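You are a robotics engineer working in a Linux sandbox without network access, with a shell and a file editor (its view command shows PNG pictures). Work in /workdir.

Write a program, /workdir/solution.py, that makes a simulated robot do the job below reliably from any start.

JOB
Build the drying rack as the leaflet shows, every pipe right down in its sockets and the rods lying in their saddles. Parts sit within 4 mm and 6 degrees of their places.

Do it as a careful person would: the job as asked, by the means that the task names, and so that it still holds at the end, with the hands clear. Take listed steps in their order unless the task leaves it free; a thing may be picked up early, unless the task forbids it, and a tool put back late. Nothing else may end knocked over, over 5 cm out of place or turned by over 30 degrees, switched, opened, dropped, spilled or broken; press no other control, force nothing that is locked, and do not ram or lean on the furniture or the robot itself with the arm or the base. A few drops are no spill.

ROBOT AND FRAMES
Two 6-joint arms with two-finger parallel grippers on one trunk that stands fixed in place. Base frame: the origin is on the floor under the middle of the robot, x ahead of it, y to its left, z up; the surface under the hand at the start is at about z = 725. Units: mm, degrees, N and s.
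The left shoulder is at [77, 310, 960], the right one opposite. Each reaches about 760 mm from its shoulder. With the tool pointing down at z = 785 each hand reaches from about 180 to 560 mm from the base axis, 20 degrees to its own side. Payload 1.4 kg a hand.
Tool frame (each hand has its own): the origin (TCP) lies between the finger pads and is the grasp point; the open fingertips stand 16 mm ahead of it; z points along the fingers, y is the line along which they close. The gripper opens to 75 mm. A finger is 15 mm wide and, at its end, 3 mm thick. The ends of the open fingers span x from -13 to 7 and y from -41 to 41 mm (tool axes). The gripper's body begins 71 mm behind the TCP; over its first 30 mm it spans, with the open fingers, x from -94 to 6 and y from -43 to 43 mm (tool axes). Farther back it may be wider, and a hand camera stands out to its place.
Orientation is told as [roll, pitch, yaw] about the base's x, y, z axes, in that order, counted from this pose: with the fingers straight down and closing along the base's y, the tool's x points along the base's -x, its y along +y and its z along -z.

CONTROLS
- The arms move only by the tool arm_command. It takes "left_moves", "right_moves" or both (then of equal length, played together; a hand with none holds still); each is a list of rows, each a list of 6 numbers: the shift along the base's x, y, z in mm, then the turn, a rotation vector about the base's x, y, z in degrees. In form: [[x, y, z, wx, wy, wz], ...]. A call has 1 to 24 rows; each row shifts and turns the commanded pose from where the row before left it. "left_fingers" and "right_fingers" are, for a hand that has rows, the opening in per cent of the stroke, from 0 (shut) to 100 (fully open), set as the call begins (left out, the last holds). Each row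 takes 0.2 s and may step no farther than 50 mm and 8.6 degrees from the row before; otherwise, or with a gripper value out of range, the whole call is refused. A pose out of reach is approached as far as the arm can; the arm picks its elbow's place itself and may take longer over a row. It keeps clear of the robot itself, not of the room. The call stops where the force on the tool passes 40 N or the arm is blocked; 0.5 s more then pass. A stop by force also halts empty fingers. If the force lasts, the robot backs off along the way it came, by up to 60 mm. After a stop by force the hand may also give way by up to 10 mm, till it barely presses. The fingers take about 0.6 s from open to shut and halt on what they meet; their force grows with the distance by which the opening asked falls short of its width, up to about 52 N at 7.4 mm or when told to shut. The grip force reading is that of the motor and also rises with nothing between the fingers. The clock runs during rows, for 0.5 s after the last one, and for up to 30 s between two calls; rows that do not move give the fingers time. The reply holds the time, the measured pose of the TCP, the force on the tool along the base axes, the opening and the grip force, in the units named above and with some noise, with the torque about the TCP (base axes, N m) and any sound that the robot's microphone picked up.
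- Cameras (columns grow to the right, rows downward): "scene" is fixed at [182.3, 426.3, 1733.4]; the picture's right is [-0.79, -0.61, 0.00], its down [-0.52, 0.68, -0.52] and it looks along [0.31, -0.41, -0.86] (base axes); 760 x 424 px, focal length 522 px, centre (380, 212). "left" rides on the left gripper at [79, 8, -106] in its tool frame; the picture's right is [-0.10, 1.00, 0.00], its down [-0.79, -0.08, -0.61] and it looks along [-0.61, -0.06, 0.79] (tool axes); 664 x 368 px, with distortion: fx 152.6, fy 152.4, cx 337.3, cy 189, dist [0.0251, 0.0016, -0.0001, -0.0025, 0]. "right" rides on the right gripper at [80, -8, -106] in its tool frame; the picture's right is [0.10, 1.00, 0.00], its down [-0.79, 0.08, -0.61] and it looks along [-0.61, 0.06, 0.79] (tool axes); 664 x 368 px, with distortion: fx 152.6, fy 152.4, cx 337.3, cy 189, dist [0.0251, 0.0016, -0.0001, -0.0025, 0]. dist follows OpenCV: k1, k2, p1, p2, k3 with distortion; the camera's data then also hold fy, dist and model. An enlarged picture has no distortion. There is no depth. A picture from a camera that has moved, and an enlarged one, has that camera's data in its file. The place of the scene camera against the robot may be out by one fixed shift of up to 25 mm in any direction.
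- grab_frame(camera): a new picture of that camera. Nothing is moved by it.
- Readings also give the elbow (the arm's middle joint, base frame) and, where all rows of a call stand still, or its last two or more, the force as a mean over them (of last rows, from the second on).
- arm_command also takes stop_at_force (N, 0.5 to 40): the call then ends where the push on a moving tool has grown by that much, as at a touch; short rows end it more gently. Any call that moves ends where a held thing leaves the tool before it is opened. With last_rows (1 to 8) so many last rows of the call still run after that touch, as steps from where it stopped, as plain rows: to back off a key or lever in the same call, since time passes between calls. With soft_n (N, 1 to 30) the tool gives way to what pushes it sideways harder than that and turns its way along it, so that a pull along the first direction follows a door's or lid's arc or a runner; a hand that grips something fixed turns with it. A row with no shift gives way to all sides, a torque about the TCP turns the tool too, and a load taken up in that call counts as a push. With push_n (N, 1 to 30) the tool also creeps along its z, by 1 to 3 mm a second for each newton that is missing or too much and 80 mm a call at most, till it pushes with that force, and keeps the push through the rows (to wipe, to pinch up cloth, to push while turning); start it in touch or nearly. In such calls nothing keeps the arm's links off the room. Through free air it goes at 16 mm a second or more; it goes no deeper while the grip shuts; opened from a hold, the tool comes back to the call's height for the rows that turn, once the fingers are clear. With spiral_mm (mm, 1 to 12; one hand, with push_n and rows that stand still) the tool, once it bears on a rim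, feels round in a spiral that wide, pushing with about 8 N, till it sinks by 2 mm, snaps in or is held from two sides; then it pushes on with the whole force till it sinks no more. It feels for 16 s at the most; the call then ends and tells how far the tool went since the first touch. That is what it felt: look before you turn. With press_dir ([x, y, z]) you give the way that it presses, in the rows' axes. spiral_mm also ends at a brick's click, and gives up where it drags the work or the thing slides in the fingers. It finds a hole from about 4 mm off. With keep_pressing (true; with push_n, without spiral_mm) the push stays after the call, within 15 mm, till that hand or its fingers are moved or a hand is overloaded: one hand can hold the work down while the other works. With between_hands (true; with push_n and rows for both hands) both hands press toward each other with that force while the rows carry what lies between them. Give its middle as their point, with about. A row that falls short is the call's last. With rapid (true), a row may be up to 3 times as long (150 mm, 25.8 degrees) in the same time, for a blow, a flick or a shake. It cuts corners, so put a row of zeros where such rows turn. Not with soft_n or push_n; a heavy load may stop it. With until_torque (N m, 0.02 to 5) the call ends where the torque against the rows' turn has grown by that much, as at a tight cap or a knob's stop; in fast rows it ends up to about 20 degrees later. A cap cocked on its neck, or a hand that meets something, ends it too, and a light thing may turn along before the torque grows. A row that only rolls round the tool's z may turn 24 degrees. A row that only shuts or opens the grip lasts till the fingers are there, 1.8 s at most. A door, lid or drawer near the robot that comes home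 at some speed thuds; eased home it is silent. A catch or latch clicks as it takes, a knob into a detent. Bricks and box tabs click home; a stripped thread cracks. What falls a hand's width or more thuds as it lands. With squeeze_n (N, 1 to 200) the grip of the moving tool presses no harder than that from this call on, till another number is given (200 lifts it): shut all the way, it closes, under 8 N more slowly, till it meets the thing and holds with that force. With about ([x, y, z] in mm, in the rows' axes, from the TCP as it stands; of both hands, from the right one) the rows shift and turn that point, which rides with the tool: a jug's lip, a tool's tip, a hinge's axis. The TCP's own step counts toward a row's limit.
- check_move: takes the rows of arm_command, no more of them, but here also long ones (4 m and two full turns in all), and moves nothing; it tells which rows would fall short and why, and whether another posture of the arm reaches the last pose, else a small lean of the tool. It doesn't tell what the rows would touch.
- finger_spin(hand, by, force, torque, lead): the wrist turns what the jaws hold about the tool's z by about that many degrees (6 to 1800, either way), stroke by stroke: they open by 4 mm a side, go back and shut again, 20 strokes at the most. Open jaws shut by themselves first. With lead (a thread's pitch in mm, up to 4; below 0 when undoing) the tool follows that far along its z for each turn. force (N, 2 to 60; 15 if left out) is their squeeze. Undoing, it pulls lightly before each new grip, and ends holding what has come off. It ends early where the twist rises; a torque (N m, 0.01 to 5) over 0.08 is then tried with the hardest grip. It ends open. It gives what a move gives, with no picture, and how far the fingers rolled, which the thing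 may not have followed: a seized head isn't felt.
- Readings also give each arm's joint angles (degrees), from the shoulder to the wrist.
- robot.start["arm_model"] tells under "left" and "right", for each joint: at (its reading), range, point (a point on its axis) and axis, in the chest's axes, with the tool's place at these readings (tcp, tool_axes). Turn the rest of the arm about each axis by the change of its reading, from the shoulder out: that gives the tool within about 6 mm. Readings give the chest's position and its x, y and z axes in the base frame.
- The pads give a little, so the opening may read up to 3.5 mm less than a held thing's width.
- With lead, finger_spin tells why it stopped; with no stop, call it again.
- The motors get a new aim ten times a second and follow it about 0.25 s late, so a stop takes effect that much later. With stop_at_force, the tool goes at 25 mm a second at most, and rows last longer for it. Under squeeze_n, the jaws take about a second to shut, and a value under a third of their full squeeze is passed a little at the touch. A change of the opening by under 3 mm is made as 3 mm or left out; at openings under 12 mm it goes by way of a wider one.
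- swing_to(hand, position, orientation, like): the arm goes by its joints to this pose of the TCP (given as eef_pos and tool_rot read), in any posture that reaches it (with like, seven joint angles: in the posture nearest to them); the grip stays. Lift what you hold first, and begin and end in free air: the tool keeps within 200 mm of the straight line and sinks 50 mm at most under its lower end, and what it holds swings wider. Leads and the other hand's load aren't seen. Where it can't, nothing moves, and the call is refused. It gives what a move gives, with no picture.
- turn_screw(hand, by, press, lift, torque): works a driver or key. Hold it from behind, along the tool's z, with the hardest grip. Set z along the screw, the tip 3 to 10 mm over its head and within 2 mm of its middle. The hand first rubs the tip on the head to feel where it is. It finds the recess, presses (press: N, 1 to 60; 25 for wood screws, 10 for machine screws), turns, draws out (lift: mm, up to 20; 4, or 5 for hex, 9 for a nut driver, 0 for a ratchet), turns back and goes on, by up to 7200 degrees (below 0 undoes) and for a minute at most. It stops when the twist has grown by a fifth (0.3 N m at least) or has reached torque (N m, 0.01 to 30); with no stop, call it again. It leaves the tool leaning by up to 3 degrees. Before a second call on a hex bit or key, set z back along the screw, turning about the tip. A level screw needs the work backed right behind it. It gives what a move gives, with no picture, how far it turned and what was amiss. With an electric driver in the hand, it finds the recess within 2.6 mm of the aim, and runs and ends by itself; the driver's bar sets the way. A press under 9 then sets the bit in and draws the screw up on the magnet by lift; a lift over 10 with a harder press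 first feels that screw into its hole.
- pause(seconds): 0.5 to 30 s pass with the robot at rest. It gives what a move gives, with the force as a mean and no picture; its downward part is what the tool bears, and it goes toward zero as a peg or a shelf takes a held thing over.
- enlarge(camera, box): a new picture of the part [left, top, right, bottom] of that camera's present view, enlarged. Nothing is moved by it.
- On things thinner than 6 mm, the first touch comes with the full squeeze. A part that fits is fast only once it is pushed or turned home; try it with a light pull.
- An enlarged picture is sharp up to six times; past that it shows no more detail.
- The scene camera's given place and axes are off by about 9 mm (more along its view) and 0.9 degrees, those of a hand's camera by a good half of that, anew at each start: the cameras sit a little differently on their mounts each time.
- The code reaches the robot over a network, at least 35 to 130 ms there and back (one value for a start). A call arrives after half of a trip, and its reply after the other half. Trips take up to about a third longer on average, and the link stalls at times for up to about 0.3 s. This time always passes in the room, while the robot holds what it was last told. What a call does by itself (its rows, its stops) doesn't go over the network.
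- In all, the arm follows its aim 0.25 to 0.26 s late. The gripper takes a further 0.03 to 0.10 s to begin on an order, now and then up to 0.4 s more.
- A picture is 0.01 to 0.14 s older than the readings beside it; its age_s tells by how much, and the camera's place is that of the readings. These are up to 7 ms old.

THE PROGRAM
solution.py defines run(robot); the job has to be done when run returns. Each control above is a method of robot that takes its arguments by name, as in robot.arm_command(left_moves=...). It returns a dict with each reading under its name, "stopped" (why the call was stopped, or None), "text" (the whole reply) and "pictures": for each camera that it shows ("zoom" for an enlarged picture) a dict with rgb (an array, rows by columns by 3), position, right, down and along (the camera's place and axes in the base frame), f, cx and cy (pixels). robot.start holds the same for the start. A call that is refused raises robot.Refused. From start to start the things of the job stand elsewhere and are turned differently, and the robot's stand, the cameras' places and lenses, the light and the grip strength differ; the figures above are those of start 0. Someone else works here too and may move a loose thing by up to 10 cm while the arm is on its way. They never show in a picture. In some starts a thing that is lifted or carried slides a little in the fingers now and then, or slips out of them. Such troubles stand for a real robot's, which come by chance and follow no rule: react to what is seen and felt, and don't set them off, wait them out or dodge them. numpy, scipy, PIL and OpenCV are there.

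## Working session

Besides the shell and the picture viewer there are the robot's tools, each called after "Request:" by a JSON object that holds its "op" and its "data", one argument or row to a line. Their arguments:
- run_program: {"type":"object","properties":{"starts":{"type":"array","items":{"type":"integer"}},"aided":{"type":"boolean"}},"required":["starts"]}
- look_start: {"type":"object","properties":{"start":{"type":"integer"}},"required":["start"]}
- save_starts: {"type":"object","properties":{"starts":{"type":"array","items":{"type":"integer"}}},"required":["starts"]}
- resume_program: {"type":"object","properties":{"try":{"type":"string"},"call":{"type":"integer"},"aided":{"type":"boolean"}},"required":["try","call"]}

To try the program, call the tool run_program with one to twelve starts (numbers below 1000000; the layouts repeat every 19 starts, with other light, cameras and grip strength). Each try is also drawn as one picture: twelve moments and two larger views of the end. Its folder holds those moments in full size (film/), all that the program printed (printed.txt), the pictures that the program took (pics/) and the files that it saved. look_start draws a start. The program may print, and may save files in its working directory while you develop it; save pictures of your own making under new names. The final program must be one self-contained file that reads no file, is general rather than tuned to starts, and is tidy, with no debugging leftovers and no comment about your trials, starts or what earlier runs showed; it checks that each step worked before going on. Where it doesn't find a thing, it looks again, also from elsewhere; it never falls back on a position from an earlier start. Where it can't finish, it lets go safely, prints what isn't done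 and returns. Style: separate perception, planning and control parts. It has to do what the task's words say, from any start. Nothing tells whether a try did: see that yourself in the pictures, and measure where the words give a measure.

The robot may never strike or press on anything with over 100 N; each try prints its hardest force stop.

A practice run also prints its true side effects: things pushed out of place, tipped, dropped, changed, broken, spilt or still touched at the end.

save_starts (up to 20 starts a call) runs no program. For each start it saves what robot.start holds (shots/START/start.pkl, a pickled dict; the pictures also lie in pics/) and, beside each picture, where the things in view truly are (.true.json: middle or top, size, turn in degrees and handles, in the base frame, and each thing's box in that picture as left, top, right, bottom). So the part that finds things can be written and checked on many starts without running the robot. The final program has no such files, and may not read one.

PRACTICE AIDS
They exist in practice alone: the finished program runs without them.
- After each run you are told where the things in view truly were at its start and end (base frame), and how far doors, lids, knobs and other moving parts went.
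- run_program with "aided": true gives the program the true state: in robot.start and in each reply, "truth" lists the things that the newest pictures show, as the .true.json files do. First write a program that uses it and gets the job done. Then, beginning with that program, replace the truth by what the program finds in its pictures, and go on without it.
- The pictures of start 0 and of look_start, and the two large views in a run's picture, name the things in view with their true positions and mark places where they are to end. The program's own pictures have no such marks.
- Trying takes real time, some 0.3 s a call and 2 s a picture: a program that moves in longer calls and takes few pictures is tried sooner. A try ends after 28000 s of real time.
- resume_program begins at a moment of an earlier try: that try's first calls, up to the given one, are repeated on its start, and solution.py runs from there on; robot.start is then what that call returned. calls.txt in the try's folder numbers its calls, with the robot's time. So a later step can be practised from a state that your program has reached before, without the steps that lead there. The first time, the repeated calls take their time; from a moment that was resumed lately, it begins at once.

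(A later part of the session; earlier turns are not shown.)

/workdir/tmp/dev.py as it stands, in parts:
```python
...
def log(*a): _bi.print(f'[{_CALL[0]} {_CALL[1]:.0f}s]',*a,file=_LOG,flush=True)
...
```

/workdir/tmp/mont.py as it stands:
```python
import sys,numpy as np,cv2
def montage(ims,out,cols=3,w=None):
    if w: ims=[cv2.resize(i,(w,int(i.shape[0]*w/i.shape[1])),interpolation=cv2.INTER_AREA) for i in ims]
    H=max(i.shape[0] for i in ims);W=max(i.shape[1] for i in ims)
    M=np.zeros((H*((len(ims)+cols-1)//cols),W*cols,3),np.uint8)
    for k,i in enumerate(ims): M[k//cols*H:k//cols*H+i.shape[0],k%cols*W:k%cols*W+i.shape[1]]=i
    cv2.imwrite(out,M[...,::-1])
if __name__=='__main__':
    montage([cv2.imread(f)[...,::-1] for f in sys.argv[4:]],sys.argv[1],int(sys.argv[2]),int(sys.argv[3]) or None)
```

Request:
{"op": "run_program", "data": {
  "starts": [190,191,194,196,197,198,199,201,203,204,206,207]
}}

```text
start 190: the program ran to its end; ended at 1417 s after 848 calls; force stops 0; side effects: rack short post2 is still touched; picture: runs/021_start190/film.png
truly, at the start (base frame, mm): drying rack base middle [531.0, -54.0, 745.0], turned -154.0 degrees; long pipe middle [588.0, 212.0, 794.0], turned -92.0 degrees; long pipe middle [587.0, 156.0, 794.0], turned -92.0 degrees; long pipe middle [648.0, 210.0, 794.0], turned -92.0 degrees; long pipe middle [647.0, 154.0, 794.0], turned -92.0 degrees; tee rail middle [524.0, 314.0, 750.0], turned 100.0 degrees; drying rod middle [494.0, -259.0, 748.0], turned 1.0 degrees; tee rail middle [539.0, 436.0, 750.0], turned 57.0 degrees; drying rod middle [495.0, -299.0, 748.0], turned 1.0 degrees; short pipe middle [469.0, 215.0, 779.0], turned -92.0 degrees; short pipe middle [467.0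, 159.0, 779.0], turned -92.0 degrees; short pipe middle [528.0, 214.0, 779.0], turned -92.0 degrees; short pipe middle [527.0, 158.0, 779.0], turned -92.0 degrees; elbow rail middle [441.0, -449.0, 750.0], turned -88.0 degrees; drying rod middle [496.0, -339.0, 748.0], turned 1.0 degrees; elbow rail middle [551.0, -555.0, 750.0], turned 113.0 degrees
truly, at the end (base frame, mm): drying rack base middle [531.0, -54.0, 745.0], turned -154.0 degrees; long pipe middle [603.0, 70.0, 802.0], turned -64.0 degrees; long pipe middle [674.0, -74.0, 802.0], turned -146.0 degrees; long pipe middle [458.0, -179.0, 802.0], turned -116.0 degrees; long pipe middle [388.0, -35.0, 802.0], turned -64.0 degrees; tee rail middle [423.0, -107.0, 865.0], turned 26.0 degrees; drying rod middle [550.0, -90.0, 883.0], turned 26.0 degrees; tee rail middle [638.0, -2.0, 865.0], turned 26.0 degrees; drying rod middle [495.0, -299.0, 748.0], turned 2.0 degrees; short pipe middle [458.0, -179.0, 906.0], turned -94.0 degrees; short pipe middle [674.0, -73.0, 906.0], turned -124.0 degrees; short pipe middle [387.0, -35.0, 907.0], turned 94.0 degrees; short pipe middle [603.0, 70.0, 906.0], turned -93.0 degrees; elbow rail middle [441.0, -449.0, 750.0], turned -88.0 degrees; drying rod middle [514.0, -18.0, 883.0], turned 26.0 degrees; elbow rail middle [551.0, -555.0, 750.0], turned 113.0 degrees
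[59] Trouble: a long pipe is not where it should be.
[504] Trouble: no clear way.
[649] Trouble: a short pipe did not go in.
[848] The left arm could not finish: no clear way.
[848] Not fitted: 2 x elbow rail, 2 x rod

start 191: the program ran to its end; ended at 1671 s after 869 calls; force stops 0; side effects: none; picture: runs/021_start191/film.png
truly, at the start (base frame, mm): drying rack base middle [507.0, 4.0, 745.0], turned -90.0 degrees; long pipe middle [449.0, 260.0, 794.0], turned -95.0 degrees; long pipe middle [445.0, 204.0, 794.0], turned -95.0 degrees; long pipe middle [509.0, 255.0, 794.0], turned -95.0 degrees; long pipe middle [504.0, 199.0, 794.0], turned -95.0 degrees; tee rail middle [337.0, 331.0, 750.0], turned -94.0 degrees; drying rod middle [381.0, -207.0, 748.0], turned 0.0 degrees; tee rail middle [329.0, 476.0, 750.0], turned -107.0 degrees; drying rod middle [381.0, -247.0, 748.0], turned 0.0 degrees; short pipe middle [330.0, 270.0, 779.0], turned -95.0 degrees; short pipe middle [325.0, 214.0, 779.0], turned -95.0 degrees; short pipe middle [389.0, 265.0, 779.0], turned -95.0 degrees; short pipe middle [385.0, 209.0, 779.0], turned -95.0 degrees; elbow rail middle [496.0, -502.0, 750.0], turned -85.0 degrees; drying rod middle [381.0, -287.0, 748.0], turned 0.0 degrees; elbow rail middle [465.0, -406.0, 750.0], turned -105.0 degrees
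truly, at the end (base frame, mm): drying rack base middle [507.0, 4.0, 745.0], turned -90.0 degrees; long pipe middle [586.0, 125.0, 803.0], turned -180.0 degrees; long pipe middle [588.0, -115.0, 802.0], turned -140.0 degrees; long pipe middle [428.0, -117.0, 802.0], turned 141.0 degrees; tee rail middle [506.0, 124.0, 865.0], turned -90.0 degrees; drying rod middle [547.0, 6.0, 883.0], turned 90.0 degrees; tee rail middle [508.0, -116.0, 865.0], turned -89.0 degrees; drying rod middle [467.0, 4.0, 883.0], turned 91.0 degrees; short pipe middle [429.0, 123.0, 907.0], turned 150.0 degrees; short pipe middle [589.0, -115.0, 906.0], turned -150.0 degrees; short pipe middle [429.0, -117.0, 906.0], turned 140.0 degrees; short pipe middle [637.0, -12.0, 736.0], turned 12.0 degrees; elbow rail middle [496.0, -502.0, 750.0], turned -85.0 degrees; drying rod middle [381.0, -287.0, 748.0], turned 0.0 degrees; elbow rail middle [514.0, 122.0, 940.0], turned -90.0 degrees; drying rod middle [381.0, -327.0, 748.0], turned 0.0 degrees
[582] Trouble: a elbow rail does not sit right.
[623] Trouble: a elbow rail does not sit right.
[660] Trouble: a elbow rail does not sit right.
[869] Not fitted: 2 x short pipe, 2 x elbow rail, 2 x rod

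start 194: the program ran to its end; ended at 435 s after 241 calls; force stops 0; side effects: none; picture: runs/021_start194/film.png
truly, at the start (base frame, mm): drying rack base middle [494.0, 93.0, 745.0], turned -95.0 degrees; long pipe middle [551.0, 383.0, 794.0], turned -99.0 degrees; long pipe middle [543.0, 328.0, 794.0], turned -99.0 degrees; long pipe middle [611.0, 374.0, 794.0], turned -99.0 degrees; long pipe middle [602.0, 319.0, 794.0], turned -99.0 degrees; tee rail middle [698.0, 392.0, 750.0], turned 0.0 degrees; drying rod middle [515.0, -100.0, 748.0], turned 0.0 degrees; tee rail middle [576.0, 558.0, 750.0], turned -117.0 degrees; drying rod middle [515.0, -140.0, 748.0], turned 0.0 degrees; short pipe middle [433.0, 402.0, 779.0], turned -99.0 degrees; short pipe middle [424.0, 347.0, 779.0], turned -99.0 degrees; short pipe middle [492.0, 393.0, 779.0], turned -99.0 degrees; short pipe middle [483.0, 337.0, 779.0], turned -99.0 degrees; elbow rail middle [516.0, -293.0, 750.0], turned -90.0 degrees; drying rod middle [515.0, -180.0, 748.0], turned 0.0 degrees; elbow rail middle [632.0, -397.0, 750.0], turned -92.0 degrees
truly, at the end (base frame, mm): drying rack base middle [494.0, 93.0, 745.0], turned -95.0 degrees; long pipe middle [564.0, -34.0, 802.0], turned -74.0 degrees; long pipe middle [583.0, 206.0, 802.0], turned 175.0 degrees; long pipe middle [588.0, 373.0, 794.0], turned -99.0 degrees; long pipe middle [405.0, -20.0, 802.0], turned 136.0 degrees; tee rail middle [698.0, 392.0, 750.0], turned 0.0 degrees; drying rod middle [515.0, -100.0, 748.0], turned 0.0 degrees; tee rail middle [576.0, 558.0, 750.0], turned -117.0 degrees; drying rod middle [515.0, -140.0, 748.0], turned 0.0 degrees; short pipe middle [433.0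, 402.0, 779.0], turned -99.0 degrees; short pipe middle [424.0, 347.0, 779.0], turned -99.0 degrees; short pipe middle [492.0, 393.0, 779.0], turned -99.0 degrees; short pipe middle [483.0, 337.0, 779.0], turned -99.0 degrees; elbow rail middle [516.0, -293.0, 750.0], turned -90.0 degrees; drying rod middle [515.0, -180.0, 748.0], turned 0.0 degrees; elbow rail middle [632.0, -397.0, 750.0], turned -92.0 degrees
[41] Trouble: stopped in row 10 (left hand): the held thing left the tool; the commanded pose is now the measured one.
[153] Trouble: no long pipe can be brought to its place.
[158] Trouble: no long pipe can be brought to its place.
[241] Not fitted: 1 x long pipe, 2 x tee rail, 4 x rod, 4 x short pipe, 2 x elbow rail

start 196: the program ran to its end; ended at 858 s after 475 calls; force stops 0; side effects: none; picture: runs/021_start196/film.png
truly, at the start (base frame, mm): drying rack base middle [569.0, 196.0, 745.0], turned -4.0 degrees; long pipe middle [535.0, 412.0, 794.0], turned -90.0 degrees; long pipe middle [535.0, 356.0, 794.0], turned -90.0 degrees; long pipe middle [595.0, 412.0, 794.0], turned -90.0 degrees; long pipe middle [595.0, 356.0, 794.0], turned -90.0 degrees; tee rail middle [555.0, 480.0, 750.0], turned -82.0 degrees; drying rod middle [411.0, 0.0, 748.0], turned -4.0 degrees; tee rail middle [531.0, 561.0, 750.0], turned -89.0 degrees; drying rod middle [409.0, -40.0, 748.0], turned -4.0 degrees; short pipe middle [415.0, 413.0, 779.0], turned -90.0 degrees; short pipe middle [415.0, 357.0, 779.0], turned -90.0 degrees; short pipe middle [475.0, 413.0, 779.0], turned -90.0 degrees; short pipe middle [475.0, 357.0, 779.0], turned -90.0 degrees; elbow rail middle [444.0, -254.0, 750.0], turned -75.0 degrees; drying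 rod middle [406.0, -80.0, 748.0], turned -4.0 degrees; elbow rail middle [525.0, -391.0, 750.0], turned -112.0 degrees
truly, at the end (base frame, mm): drying rack base middle [569.0, 196.0, 745.0], turned -4.0 degrees; long pipe middle [683.0, 108.0, 803.0], turned -94.0 degrees; long pipe middle [694.0, 267.0, 803.0], turned -124.0 degrees; long pipe middle [455.0, 284.0, 803.0], turned 176.0 degrees; long pipe middle [444.0, 125.0, 802.0], turned 146.0 degrees; tee rail middle [689.0, 187.0, 865.0], turned 176.0 degrees; drying rod middle [568.0, 156.0, 883.0], turned -4.0 degrees; tee rail middle [450.0, 204.0, 865.0], turned 176.0 degrees; drying rod middle [409.0, -40.0, 748.0], turned -4.0 degrees; short pipe middle [683.0, 107.0, 907.0], turned -59.0 degrees; short pipe middle [415.0, 357.0, 779.0], turned -90.0 degrees; short pipe middle [694.0, 268.0, 907.0], turned -64.0 degrees; short pipe middle [444.0, 124.0, 906.0], turned -104.0 degrees; elbow rail middle [444.0, -254.0, 750.0], turned -75.0 degrees; drying rod middle [574.0, 236.0, 883.0], turned -4.0 degrees; elbow rail middle [525.0, -391.0, 750.0], turned -112.0 degrees
[211] Trouble: a tee rail is not where it should be.
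[433] Trouble: no clear way.
[457] Trouble: no clear way.
[475] Not fitted: 1 x short pipe, 2 x elbow rail, 2 x rod

start 197: the program ran to its end; ended at 375 s after 175 calls; force stops 0; side effects: none; picture: runs/021_start197/film.png
truly, at the start (base frame, mm): drying rack base middle [436.0, 97.0, 745.0], turned -85.0 degrees; long pipe middle [508.0, 373.0, 794.0], turned -90.0 degrees; long pipe middle [509.0, 317.0, 794.0], turned -90.0 degrees; long pipe middle [568.0, 374.0, 794.0], turned -90.0 degrees; long pipe middle [569.0, 318.0, 794.0], turned -90.0 degrees; tee rail middle [386.0, 453.0, 750.0], turned -86.0 degrees; drying rod middle [441.0, -117.0, 748.0], turned -7.0 degrees; tee rail middle [447.0, 551.0, 750.0], turned 71.0 degrees; drying rod middle [436.0, -156.0, 748.0], turned -7.0 degrees; short pipe middle [388.0, 372.0, 779.0], turned -90.0 degrees; short pipe middle [389.0, 316.0, 779.0], turned -90.0 degrees; short pipe middle [448.0, 373.0, 779.0], turned -90.0 degrees; short pipe middle [449.0, 317.0, 779.0], turned -90.0 degrees; elbow rail middle [370.0, -330.0, 750.0], turned -87.0 degrees; drying rod middle [431.0, -196.0, 748.0], turned -7.0 degrees; elbow rail middle [409.0, -422.0, 750.0], turned 109.0 degrees
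truly, at the end (base frame, mm): drying rack base middle [436.0, 97.0, 745.0], turned -85.0 degrees; long pipe middle [527.0, -16.0, 802.0], turned -155.0 degrees; long pipe middle [505.0, 223.0, 802.0], turned 25.0 degrees; long pipe middle [367.0, -29.0, 802.0], turned 14.0 degrees; long pipe middle [569.0, 318.0, 794.0], turned -90.0 degrees; tee rail middle [386.0, 453.0, 750.0], turned -86.0 degrees; drying rod middle [441.0, -117.0, 748.0], turned -7.0 degrees; tee rail middle [447.0, 551.0, 750.0], turned 71.0 degrees; drying rod middle [436.0, -156.0, 748.0], turned -7.0 degrees; short pipe middle [388.0, 372.0, 779.0], turned -90.0 degrees; short pipe middle [389.0, 316.0, 779.0], turned -90.0 degrees; short pipe middle [448.0, 373.0, 779.0], turned -90.0 degrees; short pipe middle [449.0, 317.0, 779.0], turned -90.0 degrees; elbow rail middle [370.0, -330.0, 750.0], turned -87.0 degrees; drying rod middle [431.0, -196.0, 748.0], turned -7.0 degrees; elbow rail middle [409.0, -422.0, 750.0], turned 109.0 degrees
[59] Trouble: a long pipe is not where it should be.
[156] Trouble: a long pipe is not where it should be.
[157] Trouble: no long pipe can be brought to its place.
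[175] Not fitted: 1 x long pipe, 2 x tee rail, 4 x rod, 4 x short pipe, 2 x elbow rail

start 198: the program ran to its end; ended at 2401 s after 810 calls; force stops 0; side effects: none; picture: runs/021_start198/film.png
truly, at the start (base frame, mm): drying rack base middle [450.0, 103.0, 745.0], turned -88.0 degrees; long pipe middle [475.0, 363.0, 794.0], turned -87.0 degrees; long pipe middle [477.0, 307.0, 794.0], turned -87.0 degrees; long pipe middle [535.0, 366.0, 794.0], turned -87.0 degrees; long pipe middle [537.0, 310.0, 794.0], turned -87.0 degrees; tee rail middle [629.0, 189.0, 750.0], turned -9.0 degrees; drying rod middle [530.0, -87.0, 748.0], turned 3.0 degrees; tee rail middle [416.0, 475.0, 750.0], turned 104.0 degrees; drying rod middle [532.0, -127.0, 748.0], turned 3.0 degrees; short pipe middle [355.0, 358.0, 779.0], turned -87.0 degrees; short pipe middle [357.0, 302.0, 779.0], turned -87.0 degrees; short pipe middle [415.0, 361.0, 779.0], turned -87.0 degrees; short pipe middle [417.0, 305.0, 779.0], turned -87.0 degrees; elbow rail middle [566.0, -311.0, 750.0], turned 107.0 degrees; drying rod middle [535.0, -167.0, 748.0], turned 3.0 degrees; elbow rail middle [348.0, -335.0, 750.0], turned -32.0 degrees
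truly, at the end (base frame, mm): drying rack base middle [450.0, 103.0, 745.0], turned -88.0 degrees; long pipe middle [374.0, -19.0, 803.0], turned 81.0 degrees; long pipe middle [534.0, -14.0, 802.0], turned -118.0 degrees; long pipe middle [367.0, 221.0, 802.0], turned 81.0 degrees; long pipe middle [526.0, 226.0, 802.0], turned 2.0 degrees; tee rail middle [454.0, -17.0, 865.0], turned -88.0 degrees; drying rod middle [530.0, -87.0, 748.0], turned 3.0 degrees; tee rail middle [487.0, 380.0, 757.0], turned 54.0 degrees; drying rod middle [532.0, -127.0, 748.0], turned 3.0 degrees; short pipe middle [355.0, 357.0, 779.0], turned -87.0 degrees; short pipe middle [358.0, 302.0, 779.0], turned -87.0 degrees; short pipe middle [415.0, 361.0, 779.0], turned -88.0 degrees; short pipe middle [418.0, 305.0, 779.0], turned -87.0 degrees; elbow rail middle [566.0, -311.0, 750.0], turned 107.0 degrees; drying rod middle [535.0, -167.0, 748.0], turned 3.0 degrees; elbow rail middle [348.0, -335.0, 750.0], turned -32.0 degrees
[192] Trouble: stopped in row 13 (left hand): the held thing left the tool; the commanded pose is now the measured one.
[314] Trouble: no tee rail can be brought to its place.
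[357] Trouble: no tee rail can be brought to its place.
TOP'): raise KeyError('cap')
                                                                                   ^^^^^^^^^^^^^^^^^^^^^
KeyError: 'cap'

start 199: the program ran to its end; ended at 1836 s after 938 calls; force stops 0; side effects: none; picture: runs/021_start199/film.png
truly, at the start (base frame, mm): drying rack base middle [483.0, 98.0, 745.0], turned -80.0 degrees; long pipe middle [480.0, 388.0, 794.0], turned -88.0 degrees; long pipe middle [482.0, 332.0, 794.0], turned -88.0 degrees; long pipe middle [540.0, 390.0, 794.0], turned -88.0 degrees; long pipe middle [542.0, 334.0, 794.0], turned -88.0 degrees; tee rail middle [258.0, 374.0, 750.0], turned 9.0 degrees; drying rod middle [480.0, -102.0, 748.0], turned 0.0 degrees; tee rail middle [472.0, 465.0, 750.0], turned 83.0 degrees; drying rod middle [480.0, -142.0, 748.0], turned 0.0 degrees; short pipe middle [360.0, 383.0, 779.0], turned -88.0 degrees; short pipe middle [362.0, 327.0, 779.0], turned -88.0 degrees; short pipe middle [420.0, 386.0, 779.0], turned -88.0 degrees; short pipe middle [422.0, 330.0, 779.0], turned -88.0 degrees; elbow rail middle [471.0, -312.0, 750.0], turned 63.0 degrees; drying rod middle [480.0, -182.0, 748.0], turned 0.0 degrees; elbow rail middle [485.0, -433.0, 750.0], turned -75.0 degrees
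truly, at the end (base frame, mm): drying rack base middle [483.0, 98.0, 745.0], turned -80.0 degrees; long pipe middle [383.0, 202.0, 802.0], turned 10.0 degrees; long pipe middle [425.0, -35.0, 803.0], turned 152.0 degrees; long pipe middle [541.0, 230.0, 802.0], turned -102.0 degrees; long pipe middle [583.0, -7.0, 803.0], turned -146.0 degrees; tee rail middle [462.0, 216.0, 865.0], turned -80.0 degrees; drying rod middle [443.0, 93.0, 883.0], turned 100.0 degrees; tee rail middle [504.0, -21.0, 865.0], turned 100.0 degrees; drying rod middle [523.0, 100.0, 883.0], turned 100.0 degrees; short pipe middle [437.0, -21.0, 917.0], turned 131.0 degrees; short pipe middle [384.0, 202.0, 906.0], turned 110.0 degrees; short pipe middle [539.0, 133.0, 756.0], turned -160.0 degrees; short pipe middle [541.0, 229.0, 906.0], turned -179.0 degrees; elbow rail middle [508.0, -90.0, 742.0], turned 102.0 degrees; drying rod middle [479.0, -183.0, 748.0], turned 0.0 degrees; elbow rail middle [462.0, 216.0, 954.0], turned -80.0 degrees
[606] Trouble: a elbow rail does not sit right.
[711] Trouble: a elbow rail does not sit right.
[763] Trouble: a elbow rail does not sit right.
[938] Not fitted: 2 x short pipe, 1 x elbow rail, 2 x rod

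start 201: the program ran to its end; ended at 1362 s after 791 calls; force stops 0; side effects: none; picture: runs/021_start201/film.png
truly, at the start (base frame, mm): drying rack base middle [526.0, -31.0, 745.0], turned 10.0 degrees; long pipe middle [634.0, 253.0, 794.0], turned -99.0 degrees; long pipe middle [625.0, 198.0, 794.0], turned -99.0 degrees; long pipe middle [693.0, 244.0, 794.0], turned -99.0 degrees; long pipe middle [684.0, 188.0, 794.0], turned -99.0 degrees; tee rail middle [544.0, 332.0, 750.0], turned -91.0 degrees; drying rod middle [515.0, -200.0, 748.0], turned 0.0 degrees; tee rail middle [420.0, 467.0, 750.0], turned -132.0 degrees; drying rod middle [515.0, -240.0, 748.0], turned 0.0 degrees; short pipe middle [515.0, 273.0, 779.0], turned -99.0 degrees; short pipe middle [506.0, 218.0, 779.0], turned -99.0 degrees; short pipe middle [575.0, 263.0, 779.0], turned -99.0 degrees; short pipe middle [566.0, 208.0, 779.0], turned -99.0 degrees; elbow rail middle [531.0, -385.0, 750.0], turned -86.0 degrees; drying rod middle [515.0, -280.0, 748.0], turned 0.0 degrees; elbow rail middle [427.0, -515.0, 750.0], turned 111.0 degrees
truly, at the end (base frame, mm): drying rack base middle [526.0, -31.0, 745.0], turned 10.0 degrees; long pipe middle [631.0, 68.0, 803.0], turned -87.0 degrees; long pipe middle [658.0, -90.0, 803.0], turned -123.0 degrees; long pipe middle [393.0, 26.0, 803.0], turned -80.0 degrees; long pipe middle [421.0, -131.0, 803.0], turned -180.0 degrees; tee rail middle [406.0, -53.0, 865.0], turned -170.0 degrees; drying rod middle [517.0, 7.0, 883.0], turned 10.0 degrees; tee rail middle [644.0, -11.0, 865.0], turned -170.0 degrees; drying rod middle [534.0, -71.0, 883.0], turned 10.0 degrees; short pipe middle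 [392.0, 26.0, 907.0], turned -141.0 degrees; short pipe middle [658.0, -90.0, 907.0], turned -119.0 degrees; short pipe middle [419.0, -132.0, 907.0], turned -134.0 degrees; short pipe middle [631.0, 68.0, 907.0], turned -81.0 degrees; elbow rail middle [405.0, -54.0, 954.0], turned 10.0 degrees; drying rod middle [531.0, -72.0, 972.0], turned 10.0 degrees; elbow rail middle [645.0, -11.0, 954.0], turned -171.0 degrees
[54] Trouble: stopped in row 3 (left hand): the arm was blocked; the commanded pose is now the measured one.
[80] Trouble: stopped in row 5 (left hand): the arm was blocked; the commanded pose is now the measured one.
[449] Trouble: no clear way.
[791] The rack is built.

start 203: the program ran to its end; ended at 1064 s after 648 calls; force stops 0; side effects: none; picture: runs/021_start203/film.png
truly, at the start (base frame, mm): drying rack base middle [450.0, 127.0, 745.0], turned 4.0 degrees; long pipe middle [491.0, 364.0, 794.0], turned -90.0 degrees; long pipe middle [491.0, 308.0, 794.0], turned -90.0 degrees; long pipe middle [551.0, 363.0, 794.0], turned -90.0 degrees; long pipe middle [551.0, 307.0, 794.0], turned -90.0 degrees; tee rail middle [480.0, 440.0, 750.0], turned 81.0 degrees; drying rod middle [504.0, -100.0, 748.0], turned 8.0 degrees; tee rail middle [504.0, 546.0, 750.0], turned 92.0 degrees; drying rod middle [510.0, -140.0, 748.0], turned 8.0 degrees; short pipe middle [371.0, 364.0, 779.0], turned -90.0 degrees; short pipe middle [371.0, 308.0, 779.0], turned -90.0 degrees; short pipe middle [431.0, 364.0, 779.0], turned -90.0 degrees; short pipe middle [431.0, 308.0, 779.0], turned -90.0 degrees; elbow rail middle [437.0, -422.0, 750.0], turned 93.0 degrees; drying rod middle [515.0, -179.0, 748.0], turned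 8.0 degrees; elbow rail middle [477.0, -368.0, 750.0], turned -93.0 degrees
truly, at the end (base frame, mm): drying rack base middle [450.0, 127.0, 745.0], turned 4.0 degrees; long pipe middle [576.0, 56.0, 802.0], turned -63.0 degrees; long pipe middle [564.0, 215.0, 802.0], turned 58.0 degrees; long pipe middle [336.0, 39.0, 803.0], turned -86.0 degrees; long pipe middle [324.0, 198.0, 803.0], turned -46.0 degrees; tee rail middle [329.0, 118.0, 865.0], turned 4.0 degrees; drying rod middle [452.0, 87.0, 883.0], turned 4.0 degrees; tee rail middle [570.0, 136.0, 865.0], turned 4.0 degrees; drying rod middle [444.0, 167.0, 972.0], turned 4.0 degrees; short pipe middle [335.0, 39.0, 907.0], turned 87.0 degrees; short pipe middle [323.0, 198.0, 907.0], turned -86.0 degrees; short pipe middle [564.0, 215.0, 906.0], turned -27.0 degrees; short pipe middle [576.0, 56.0, 906.0], turned -37.0 degrees; elbow rail middle [328.0, 119.0, 954.0], turned -176.0 degrees; drying rod middle [446.0, 167.0, 883.0], turned 4.0 degrees; elbow rail middle [570.0, 136.0, 954.0], turned 4.0 degrees
[648] The rack is built.

start 204: the program ran to its end; ended at 1238 s after 686 calls; force stops 0; side effects: none; picture: runs/021_start204/film.png
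truly, at the start (base frame, mm): drying rack base middle [374.0, 30.0, 745.0], turned -16.0 degrees; long pipe middle [390.0, 318.0, 794.0], turned -74.0 degrees; long pipe middle [406.0, 264.0, 794.0], turned -74.0 degrees; long pipe middle [448.0, 335.0, 794.0], turned -74.0 degrees; long pipe middle [463.0, 281.0, 794.0], turned -74.0 degrees; tee rail middle [316.0, 541.0, 750.0], turned -76.0 degrees; drying rod middle [359.0, -154.0, 748.0], turned -1.0 degrees; tee rail middle [274.0, 447.0, 750.0], turned 81.0 degrees; drying rod middle [359.0, -194.0, 748.0], turned -1.0 degrees; short pipe middle [275.0, 284.0, 779.0], turned -74.0 degrees; short pipe middle [291.0, 230.0, 779.0], turned -74.0 degrees; short pipe middle [332.0, 301.0, 779.0], turned -74.0 degrees; short pipe middle [348.0, 247.0, 779.0], turned -74.0 degrees; elbow rail middle [332.0, -351.0, 750.0], turned -90.0 degrees; drying rod middle [358.0, -234.0, 748.0], turned -1.0 degrees; elbow rail middle [424.0, -447.0, 750.0], turned 55.0 degrees
truly, at the end (base frame, mm): drying rack base middle [374.0, 30.0, 745.0], turned -16.0 degrees; long pipe middle [281.0, 141.0, 802.0], turned -136.0 degrees; long pipe middle [236.0, -13.0, 802.0], turned 156.0 degrees; long pipe middle [512.0, 73.0, 802.0], turned 113.0 degrees; long pipe middle [467.0, -80.0, 802.0], turned -176.0 degrees; tee rail middle [489.0, -4.0, 865.0], turned 164.0 degrees; drying rod middle [365.0, -9.0, 883.0], turned -16.0 degrees; tee rail middle [258.0, 64.0, 865.0], turned -16.0 degrees; drying rod middle [388.0, 68.0, 883.0], turned -16.0 degrees; short pipe middle [281.0, 141.0, 906.0], turned -17.0 degrees; short pipe middle [467.0, -80.0, 906.0], turned 9.0 degrees; short pipe middle [236.0, -13.0, 906.0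], turned 132.0 degrees; short pipe middle [512.0, 73.0, 906.0], turned -137.0 degrees; elbow rail middle [258.0, 64.0, 954.0], turned -16.0 degrees; drying rod middle [384.0, 69.0, 972.0], turned 164.0 degrees; elbow rail middle [489.0, -4.0, 954.0], turned 164.0 degrees
[311] Trouble: a short pipe is not where it should be.
[336] Trouble: a short pipe is not where it should be.
[365] Trouble: no clear way.
[686] The rack is built.

start 206: the program ran to its end; ended at 1514 s after 903 calls; force stops 0; side effects: rack long rod0 is still touched; picture: runs/021_start206/film.png
truly, at the start (base frame, mm): drying rack base middle [562.0, 66.0, 745.0], turned -89.0 degrees; long pipe middle [618.0, 333.0, 794.0], turned -97.0 degrees; long pipe middle [612.0, 278.0, 794.0], turned -97.0 degrees; long pipe middle [678.0, 326.0, 794.0], turned -97.0 degrees; long pipe middle [671.0, 270.0, 794.0], turned -97.0 degrees; tee rail middle [354.0, 164.0, 750.0], turned -15.0 degrees; drying rod middle [446.0, -125.0, 735.0], turned 1.0 degrees; tee rail middle [474.0, 463.0, 750.0], turned -83.0 degrees; drying rod middle [510.0, -190.0, 748.0], turned 1.0 degrees; short pipe middle [499.0, 348.0, 779.0], turned -97.0 degrees; short pipe middle [492.0, 292.0, 779.0], turned -97.0 degrees; short pipe middle [559.0, 340.0, 779.0], turned -97.0 degrees; short pipe middle [552.0, 285.0, 779.0], turned -97.0 degrees; elbow rail middle [497.0, -323.0, 750.0], turned -87.0 degrees; drying rod middle [510.0, -230.0, 748.0], turned 1.0 degrees; elbow rail middle [574.0, -461.0, 750.0], turned 43.0 degrees
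truly, at the end (base frame, mm): drying rack base middle [562.0, 66.0, 745.0], turned -89.0 degrees; long pipe middle [644.0, -52.0, 802.0], turned -112.0 degrees; long pipe middle [640.0, 188.0, 802.0], turned -149.0 degrees; long pipe middle [480.0, 185.0, 802.0], turned -179.0 degrees; long pipe middle [484.0, -55.0, 802.0], turned -171.0 degrees; tee rail middle [564.0, -54.0, 865.0], turned -89.0 degrees; drying rod middle [442.0, -116.0, 886.0], turned 2.0 degrees; tee rail middle [560.0, 186.0, 865.0], turned -89.0 degrees; drying rod middle [374.0, 131.0, 735.0], turned 89.0 degrees; short pipe middle [644.0, -52.0, 906.0], turned -110.0 degrees; short pipe middle [480.0, 185.0, 906.0], turned 121.0 degrees; short pipe middle [484.0, -55.0, 907.0], turned -179.0 degrees; short pipe middle [640.0, 188.0, 906.0], turned -124.0 degrees; elbow rail middle [565.0, -54.0, 954.0], turned -89.0 degrees; drying rod middle [522.0, 67.0, 883.0], turned 91.0 degrees; elbow rail middle [561.0, 186.0, 954.0], turned 91.0 degrees
[224] Trouble: a tee rail is not where it should be.
[268] Trouble: a rod has moved.
[799] Trouble: stopped in row 3 (right hand): the arm was blocked; the commanded pose is now the measured one.
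[903] The left arm could not finish: no clear way.
[903] The left arm could not finish: no clear way.
[903] Not fitted: 2 x rod

start 207: the program ran to its end; ended at 440 s after 223 calls; force stops 0; side effects: none; picture: runs/021_start207/film.png
truly, at the start (base frame, mm): drying rack base middle [556.0, 81.0, 745.0], turned -17.0 degrees; long pipe middle [565.0, 333.0, 794.0], turned -90.0 degrees; long pipe middle [565.0, 277.0, 794.0], turned -90.0 degrees; long pipe middle [625.0, 333.0, 794.0], turned -90.0 degrees; long pipe middle [625.0, 277.0, 794.0], turned -90.0 degrees; tee rail middle [589.0, 418.0, 750.0], turned -92.0 degrees; drying rod middle [527.0, -136.0, 748.0], turned 8.0 degrees; tee rail middle [525.0, 521.0, 750.0], turned 62.0 degrees; drying rod middle [532.0, -175.0, 748.0], turned 8.0 degrees; short pipe middle [445.0, 333.0, 779.0], turned -90.0 degrees; short pipe middle [445.0, 277.0, 779.0], turned -90.0 degrees; short pipe middle [505.0, 333.0, 779.0], turned -90.0 degrees; short pipe middle [505.0, 277.0, 779.0], turned -90.0 degrees; elbow rail middle [677.0, -368.0, 750.0], turned 89.0 degrees; drying rod middle [537.0, -215.0, 748.0], turned 8.0 degrees; elbow rail middle [479.0, -398.0, 750.0], turned 8.0 degrees
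truly, at the end (base frame, mm): drying rack base middle [556.0, 81.0, 745.0], turned -17.0 degrees; long pipe middle [648.0, -30.0, 802.0], turned -87.0 degrees; long pipe middle [694.0, 123.0, 802.0], turned -127.0 degrees; long pipe middle [625.0, 333.0, 794.0], turned -90.0 degrees; long pipe middle [418.0, 39.0, 802.0], turned 153.0 degrees; tee rail middle [589.0, 418.0, 750.0], turned -92.0 degrees; drying rod middle [527.0, -136.0, 748.0], turned 8.0 degrees; tee rail middle [525.0, 521.0, 750.0], turned 62.0 degrees; drying rod middle [532.0, -175.0, 748.0], turned 8.0 degrees; short pipe middle [445.0, 333.0, 779.0], turned -90.0 degrees; short pipe middle [445.0, 277.0, 779.0], turned -90.0 degrees; short pipe middle [505.0, 333.0, 779.0], turned -90.0 degrees; short pipe middle [505.0, 277.0, 779.0], turned -90.0 degrees; elbow rail middle [677.0, -368.0, 750.0], turned 89.0 degrees; drying rod middle [537.0, -215.0, 748.0], turned 8.0 degrees; elbow rail middle [479.0, -398.0, 750.0], turned 8.0 degrees
[64] Trouble: a long pipe is not where it should be.
[133] Trouble: no long pipe can be brought to its place.
[138] Trouble: no long pipe can be brought to its place.
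[223] Not fitted: 1 x long pipe, 2 x tee rail, 4 x rod, 4 x short pipe, 2 x elbow rail
```

```bash
cd /workdir; sort -k2 -n /tmp/mem.txt | tail -1; grep -h END runs/021*/log.txt | tr '\n' ' '; echo; cat > tmp/dig.sh <<'EOF'
#!/bin/bash
# dig.sh RUN from to : log without fits/pulses
awk -v a=${2:-0} -v b=${3:-99999} '{n=substr($1,2)+0} n>=a&&n<=b' /workdir/runs/$1/log.txt | grep -vE "${4:-^\[[0-9]+ [0-9]+s\]    v[0-9]+ [lrs] |pulse|felt|trim|dipped|pressed}" | sed -E 's/ +/ /g' | cut -c1-${W:-170}
EOF
chmod +x tmp/dig.sh; for s in 197 207; do echo == $s; tmp/dig.sh 021_start$s 0 175 | head -60; done
```

```text
17:00:21 1798 25
[848 1417s] END cpu 187 MB 287 real 2838 [869 1671s] END cpu 360 MB 292 real 3136 [241 435s] END cpu 135 MB 284 real 989 [475 858s] END cpu 156 MB 293 real 1717 [175 375s] END cpu 108 MB 284 real 881 [810 2401s] END cpu 1048 MB 293 real 3746 [938 1836s] END cpu 426 MB 288 real 3479 [791 1362s] END cpu 141 MB 285 real 2536 [648 1064s] END cpu 132 MB 289 real 2100 [686 1238s] END cpu 191 MB 288 real 2254 [903 1514s] END cpu 166 MB 286 real 2938 [223 440s] END cpu 152 MB 289 real 989 
== 197
[1 0s] v1 NEW base s0.80 w0.77 [444.7 87.2 726.3]
[1 0s] SURVEY ()
[2 0s] v2 NEW trial s0.76 w0.76 [489.6 331. 726.9]
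[2 0s] v2 NEW long pipe#9 s0.87 w0.74 [516.8 302.7 794.9]
[2 0s] v2 NEW long pipe#10 s0.79 w0.74 [516.3 358.6 795. ]
[2 0s] v2 NEW long pipe#11 s0.87 w0.75 [576.8 303. 794.9]
[2 0s] v2 NEW long pipe#12 s0.87 w0.76 [576.2 359. 794.9]
[2 0s] v2 NEW short pipe#13 s0.65 w0.60 [396.8 301.6 779.5]
[2 0s] v2 NEW short pipe#14 s0.70 w0.63 [396.5 357.7 779.1]
[2 0s] v2 NEW short pipe#15 s0.54 w0.47 [456.8 302.3 779.1]
[2 0s] v2 NEW short pipe#16 s0.72 w0.63 [456.1 358.5 779.2]
[2 0s] v2 NEW tee rail#17 s0.75 w0.69 [393.6 438.8 747.2]
[2 0s] v2 NEW rod#18 s0.72 w0.43 [ 448.2 -130.7 748.5]
[2 0s] v2 NEW rod#19 s0.74 w0.40 [ 438.6 -210.8 747.2]
[2 0s] v2 NEW rod#20 s0.71 w0.38 [ 433.5 -250.3 747.4]
[2 0s] v2 NEW rod#21 s0.71 w0.35 [ 443.5 -170.9 748. ]
[2 0s] v2 NEW elbow rail#22 s0.57 w0.43 [ 376.8 -345.4 747. ]
[2 0s] v2 NEW elbow rail#23 s0.54 w0.38 [ 416.5 -437.6 746.8]
[3 0s] v3 NEW tee rail#24 s0.73 w0.67 [453.7 535.5 746.9]
[6 27s] v4 NEW fingers s0.71 w0.71 [395.9 144.5 985.6]
[16 52s] v9 NEW fingers s0.84 w0.84 [315.3 2.2 953.8]
[24 66s] SURVEYED [('base', 7, 437, 98, 725), ('block', 1, 480, 346, 725), ('long pipe#9', 2, 510, 319, 795), ('long pipe#10', 2, 509, 375, 795), ('long pipe#11', 2, 570,
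[24 66s] PICK left long pipe#10 [509.5 374.6 794.6] lean 30 grip [14.8 0. 31.7] 
[36 90s] picked w 19.8 [13.8 -0.2 32.4]
[36 90s] INSERT left long pipe [-120. -80. 77.5] [526.1 -15.5 802.5]
[43 102s] LOWER lean 30 [ 2.3 -1.5 6.8] [14.1 -0.2 32.1]
[49 108s] -> True [ 0.4 -0.3 -19. ] [-1.0, 1.1, 1.4]
[52 112s] SEATED left [True] [ 0.2 -0.1 1.1 0.2 -0.1]
[52 112s] PICK left long pipe#9 [510.3 317. 794.6] lean 0 grip [-3. 0. 36.5] 
[59 125s] FORGET long pipe#9 [509.6 316.7 794.6]
[59 125s] PRINT Trouble: a long pipe is not where it should be.
[59 125s] RECOVER Lost('a long pipe is not where it should be') File "solution.py", line 2062, in fetch self.worker.pick(self.arms[move.side], move.part, move.grip) ~~~~~
[61 128s] SURVEY (array([509.6, 316.7, 725. ]),)
[62 128s] v24 NEW long pipe#9 s0.80 w0.71 [507.4 315.6 802.6]
[62 128s] v24 NEW long pipe#25 s0.53 w0.47 [674.2 152.1 735.4]
[64 136s] v25 NEW long pipe#26 s0.46 w0.30 [319.2 671.7 735.2]
[64 136s] FORGET long pipe#26 [319.3 671.3 735.5]
[64 136s] SURVEYED [('base', 10, 436, 97, 725), ('block', 2, 480, 345, 725), ('long pipe#10', 5, 526, -16, 804), ('long pipe#11', 3, 570, 317, 795), ('long pipe#12', 3, 5
[64 136s] PICK left long pipe#9 [509.6 316.8 795.6] lean 0 grip [-3. -0. 36.5] 
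[76 162s] picked w 19.9 [-2.8 -0.5 37.4]
[76 162s] INSERT left long pipe [120. -80. 77.5] [505.9 222.9 802.5]
[85 176s] LOWER lean 1 [ 2.4 -0. 5.8] [-2.7 -0.4 37.2]
[91 182s] -> True [ 0.1 -0.3 -19.4] [-1.6, 0.1, -0.4]
[94 187s] SEATED left [True] [-0.4 -0. -0. 0.4 0.2]
[94 187s] PICK left long pipe#12 [569.4 373.1 794.5] lean 10 grip [-7.4 0. 26.1] 
[106 206s] picked w 20.3 [-8.9 -0.2 25.8]
[106 206s] INSERT left long pipe [-120. 80. 77.5] [366.3 -29.8 802.5]
[117 231s] LOWER lean 10 [ 1.7 -2.7 6.7] [-8.9 -0.2 25.8]
[121 242s] -> False [ 0.1 -0.9 3.2] [-1.2, 0.5, 5.3]
[131 253s] LOWER lean 11 [ 2.2 -2.8 7.3] [-9. -0.1 25.8]
[135 263s] -> False [ 0.4 -0.7 2. ] [-2.5, 0.3, 6.1]
[141 270s] LOWER lean 11 [ 1.3 -1.1 6.7] [-9. -0.1 25.7]
[147 276s] -> True [ 0.1 0.2 -16.5] [-0.5, 1.8, -0.2]
[150 280s] SEATED left [True] [ 0.5 -0.4 1.8 -0.1 0.3]
[150 280s] PICK left long pipe#11 [569.7 316.9 794.5] lean 10 grip [-7.4 0. 26.1] 
[156 297s] FORGET long pipe#11 [569.7 316.9 794.5]
[156 297s] PRINT Trouble: a long pipe is not where it should be.
[156 297s] RECOVER Lost('a long pipe is not where it should be') File "solution.py", line 2062, in fetch self.worker.pick(self.arms[move.side], move.part, move.grip) ~~~~
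[157 298s] SURVEY (array([569.7, 316.9, 725. ]),)
[157 298s] SURVEYED [('base', 14, 436, 96, 725), ('block', 2, 480, 344, 725), ('long pipe#10', 5, 526, -16, 804), ('long pipe#12', 6, 367, -29, 804), ('short pipe#13', 3,
== 207
[1 0s] v1 NEW base s0.70 w0.68 [580.6 59.9 730.5]
[1 0s] SURVEY ()
[2 0s] v2 NEW trial s0.83 w0.71 [551.2 283.9 724.9]
[2 0s] v2 NEW long pipe#9 s0.87 w0.72 [581. 256.6 794.6]
[2 0s] v2 NEW long pipe#10 s0.90 w0.80 [580.4 312.7 794.7]
[2 0s] v2 NEW long pipe#11 s0.78 w0.60 [641. 257.4 794.6]
[2 0s] v2 NEW long pipe#12 s0.92 w0.79 [640.2 313.7 794.9]
[2 0s] v2 NEW short pipe#13 s0.84 w0.84 [461.2 254.9 779.3]
[2 0s] v2 NEW short pipe#14 s0.90 w0.87 [460.4 310.8 779.3]
[2 0s] v2 NEW short pipe#15 s0.82 w0.72 [521. 255.7 779.5]
[2 0s] v2 NEW short pipe#16 s0.88 w0.84 [520.4 311.3 779. ]
[2 0s] v2 NEW rod#17 s0.50 w0.22 [ 560.5 -236.9 747.9]
[3 0s] v3 NEW tee rail#18 s0.70 w0.65 [538.1 497.9 745.5]
[3 0s] v3 NEW tee rail#19 s0.60 w0.54 [603.8 397.3 746.6]
[4 0s] v4 NEW elbow rail#20 s0.57 w0.48 [ 504.7 -414.6 748.4]
[4 0s] v4 NEW rod#21 s0.58 w0.38 [ 566.4 -274.3 748.1]
[4 0s] v4 NEW rod#22 s0.52 w0.43 [ 548.7 -155.7 748.1]
[4 0s] v4 NEW elbow rail#23 s0.45 w0.40 [ 702.6 -386. 746.9]
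[4 0s] v4 NEW rod#24 s0.52 w0.30 [ 554.7 -195.2 748. ]
[7 29s] v5 NEW fingers s0.88 w0.88 [501.1 182.9 952.5]
[16 52s] v10 NEW fingers s0.82 w0.82 [439.8 -6.2 952.5]
[24 68s] SURVEYED [('base', 7, 557, 80, 725), ('block', 1, 537, 304, 725), ('long pipe#9', 2, 567, 276, 795), ('long pipe#10', 2, 568, 332, 795), ('long pipe#11', 2, 627,
[24 68s] PICK left long pipe#10 [567.5 332. 794.5] lean 60 grip [27.7 0. 18.7] 
[37 95s] picked w 19.8 [28.1 -0.1 19.4]
[37 95s] INSERT left long pipe [-120. 80. 77.5] [648.8 -31.7 802.5]
[51 117s] LOWER lean 61 [ 2.5 -1.4 8.8] [27.9 -0.1 19.1]
[57 126s] -> True [ 0.3 -0.4 -19.3] [0.0, -0.1, 0.5]
[60 129s] SEATED left [True] [ 0.4 -0.1 1. 0.1 0.6]
[60 129s] PICK left long pipe#12 [629.4 331. 794.6] lean 50 grip [-3. 0. 1.] 
[64 139s] FORGET long pipe#12 [629.4 331. 794.6]
[64 139s] PRINT Trouble: a long pipe is not where it should be.
[64 139s] RECOVER Lost('a long pipe is not where it should be') File "solution.py", line 2062, in fetch self.worker.pick(self.arms[move.side], move.part, move.grip) ~~~~~
[66 143s] SURVEY (array([629.4, 331. , 725. ]),)
[67 143s] v25 NEW long pipe#12 s0.90 w0.79 [628.7 332.4 795. ]
[67 143s] v25 NEW long pipe#25 s0.70 w0.70 [637.4 306.1 802.4]
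[67 143s] v25 NEW long pipe#26 s0.53 w0.24 [344.4 126.8 782.8]
[69 151s] FORGET long pipe#26 [344.2 125.5 782.2]
[69 151s] SURVEYED [('base', 9, 558, 80, 725), ('block', 1, 539, 304, 725), ('long pipe#9', 3, 569, 276, 795), ('long pipe#10', 5, 649, -32, 803), ('long pipe#11', 3, 629
[69 151s] PICK left long pipe#9 [568.7 275.9 794.7] lean 50 grip [16.5 0. 17.4] 
[80 174s] picked w 20.2 [15.8 0.3 18.9]
[80 174s] INSERT left long pipe [-120. -80. 77.5] [696.6 121.1 802.5]
[91 190s] LOWER lean 50 [ 2.2 -0.4 7.7] [15.4 0.3 19. ]
[97 197s] -> True [ 1. -0.6 -19.6] [-3.0, 0.0, 1.8]
[100 201s] SEATED left [True] [ 0. 0. 0.7 0.1 -0.3]
[100 201s] PICK left long pipe#11 [629.1 275.4 794.6] lean 30 grip [ 9.8 -0. 23.1] 
[112 219s] picked w 19.8 [ 7.3 0.1 21.6]
[112 219s] INSERT left long pipe [120. 80. 77.5] [419.9 39.3 802.5]
[124 239s] LOWER lean 30 [ 2.5 -1.5 6.1] [ 7.5 0.1 21.5]
[130 245s] -> True [ 0.5 -0.1 -19. ] [-2.0, -0.5, 0.4]
[133 249s] SEATED left [True] [-0.4 -0.7 0.6 0. 0. ]
[133 249s] PRINT Trouble: no long pipe can be brought to its place.
[133 249s] RECOVER Failed('no long pipe can be brought to its place') File "solution.py", line 2163, in run self.build() ~~~~~~~~~~^^ File "solution.py", line 2143, in bu
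[138 258s] SEATED left [True, True, True] [ 0.1 -0.2 0.9 0.1 0.3] [-0.4 -0.6 0.7 0. 0. ]
[138 258s] PRINT Trouble: no long pipe can be brought to its place.
[138 258s] RECOVER Failed('no long pipe can be brought to its place') File "solution.py", line 2163, in run self.build() ~~~~~~~~~~^^ File "solution.py", line 2143, in bu
[142 264s] SEATED left [True, True, True] [ 0. -0.2 0.9 0.1 0.2] [-0.4 -0.6 0.9 0. -0. ]
[142 264s] PRINT Trouble: no long pipe can be brought to its place.
[142 264s] RECOVER Failed('no long pipe can be brought to its place') File "solution.py", line 2163, in run self.build() ~~~~~~~~~~^^ File "solution.py", line 2143, in bu
[147 273s] SEATED left [True, True, True] [-0.1 -0.2 0.9 0.1 0.1] [-0.4 -0.7 0.9 0. -0. ]
[147 273s] PRINT Trouble: no long pipe can be brought to its place.
```

```bash
cd /workdir; for s in 190 196 197 204 206 207; do echo == $s; grep -B4 "is not where it should be\.$" runs/021_start$s/log.txt | grep -E "  v[0-9]+ [lrs] " | sed -E 's/ +/ /g' | cut -c1-130; done
```

```text
== 190
[57 180s] v27 r f276 long pipe#9? s0.68 w0.24 n98 sh0.89 z1.5 d[-3.9 4.8 1. 0.4 0.5 -0.1]
[59 182s] v28 r f289 long pipe#9 s0.61 w0.00 n107 sh0.89 z3.8 d[ 2.1 -1.7 -0.1 0.1 0.1 -0. ]
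[59 182s] v28 r f289 long pipe#9? s0.64 w0.00 n107 sh0.89 z0.7 d[ 2.5 -1.4 -0. 0.1 0.2 -0.1]
== 196
[211 421s] v62 l f272 tee rail#8 s0.02 w0.02 n259 sh0.91 z0.4 d[-0.2 -0.2 -0.5 -0.1 0. 0. ]
[211 421s] v62 l f272 tee rail#8? s0.05 w0.03 n193 sh0.71 z2.3 d[-1.7 20.3 0.5 0.1 -0. -0.1]
== 197
[57 123s] v22 l f580 long pipe#9? s0.69 w0.24 n202 sh1.00 z2.5 d[-3.1 0.1 1.4 0.4 1.1 -0.9]
[59 125s] v23 l f518 long pipe#9 s0.69 w0.14 n186 sh0.91 z1.9 d[-0.5 1.4 -0.4 -0. 0. 0. ]
[59 125s] v23 l f518 long pipe#9? s0.69 w0.13 n186 sh0.91 z0.3 d[-0.4 1.5 -0.2 -0. 0. 0. ]
[156 297s] v45 l f609 long pipe#11 s0.65 w0.17 n207 sh0.92 z1.7 d[-0.8 -1.7 1.1 -0.5 0.5 -0. ]
[156 297s] v45 l f609 long pipe#11? s0.67 w0.25 n215 sh0.96 z1.4 d[-0.7 -1.8 1.1 -0.5 0.5 0.2]
== 204
== 206
[224 400s] v58 l f261 tee rail#24 s0.09 w0.08 n312 sh1.00 z2.6 d[ 1.3 -3.3 0.5 -0.2 0. -0.1]
[224 400s] v58 l f261 tee rail#24? s0.16 w0.12 n290 sh1.00 z2.1 d[16.5 -3.9 0.4 -0. 0. -5. ]
== 207
[64 139s] v24 l f322 long pipe#12 s0.82 w0.15 n107 sh0.88 z1.2 d[-1.1 0.5 -1.2 0.2 0. 0. ]
[64 139s] v24 l f322 long pipe#12? s0.82 w0.13 n109 sh0.89 z0.4 d[-1.3 0.7 0.2 0.2 -0. -0. ]
```

```bash
cd /workdir; cd runs; python3 ../tmp/mont.py /tmp/m.png 3 560 021_start190/v028.jpg 021_start197/v023.jpg 021_start197/v045.jpg 021_start207/v024.jpg 021_start196/v062.jpg 021_start206/v058.jpg
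```

```text
(no output)
```

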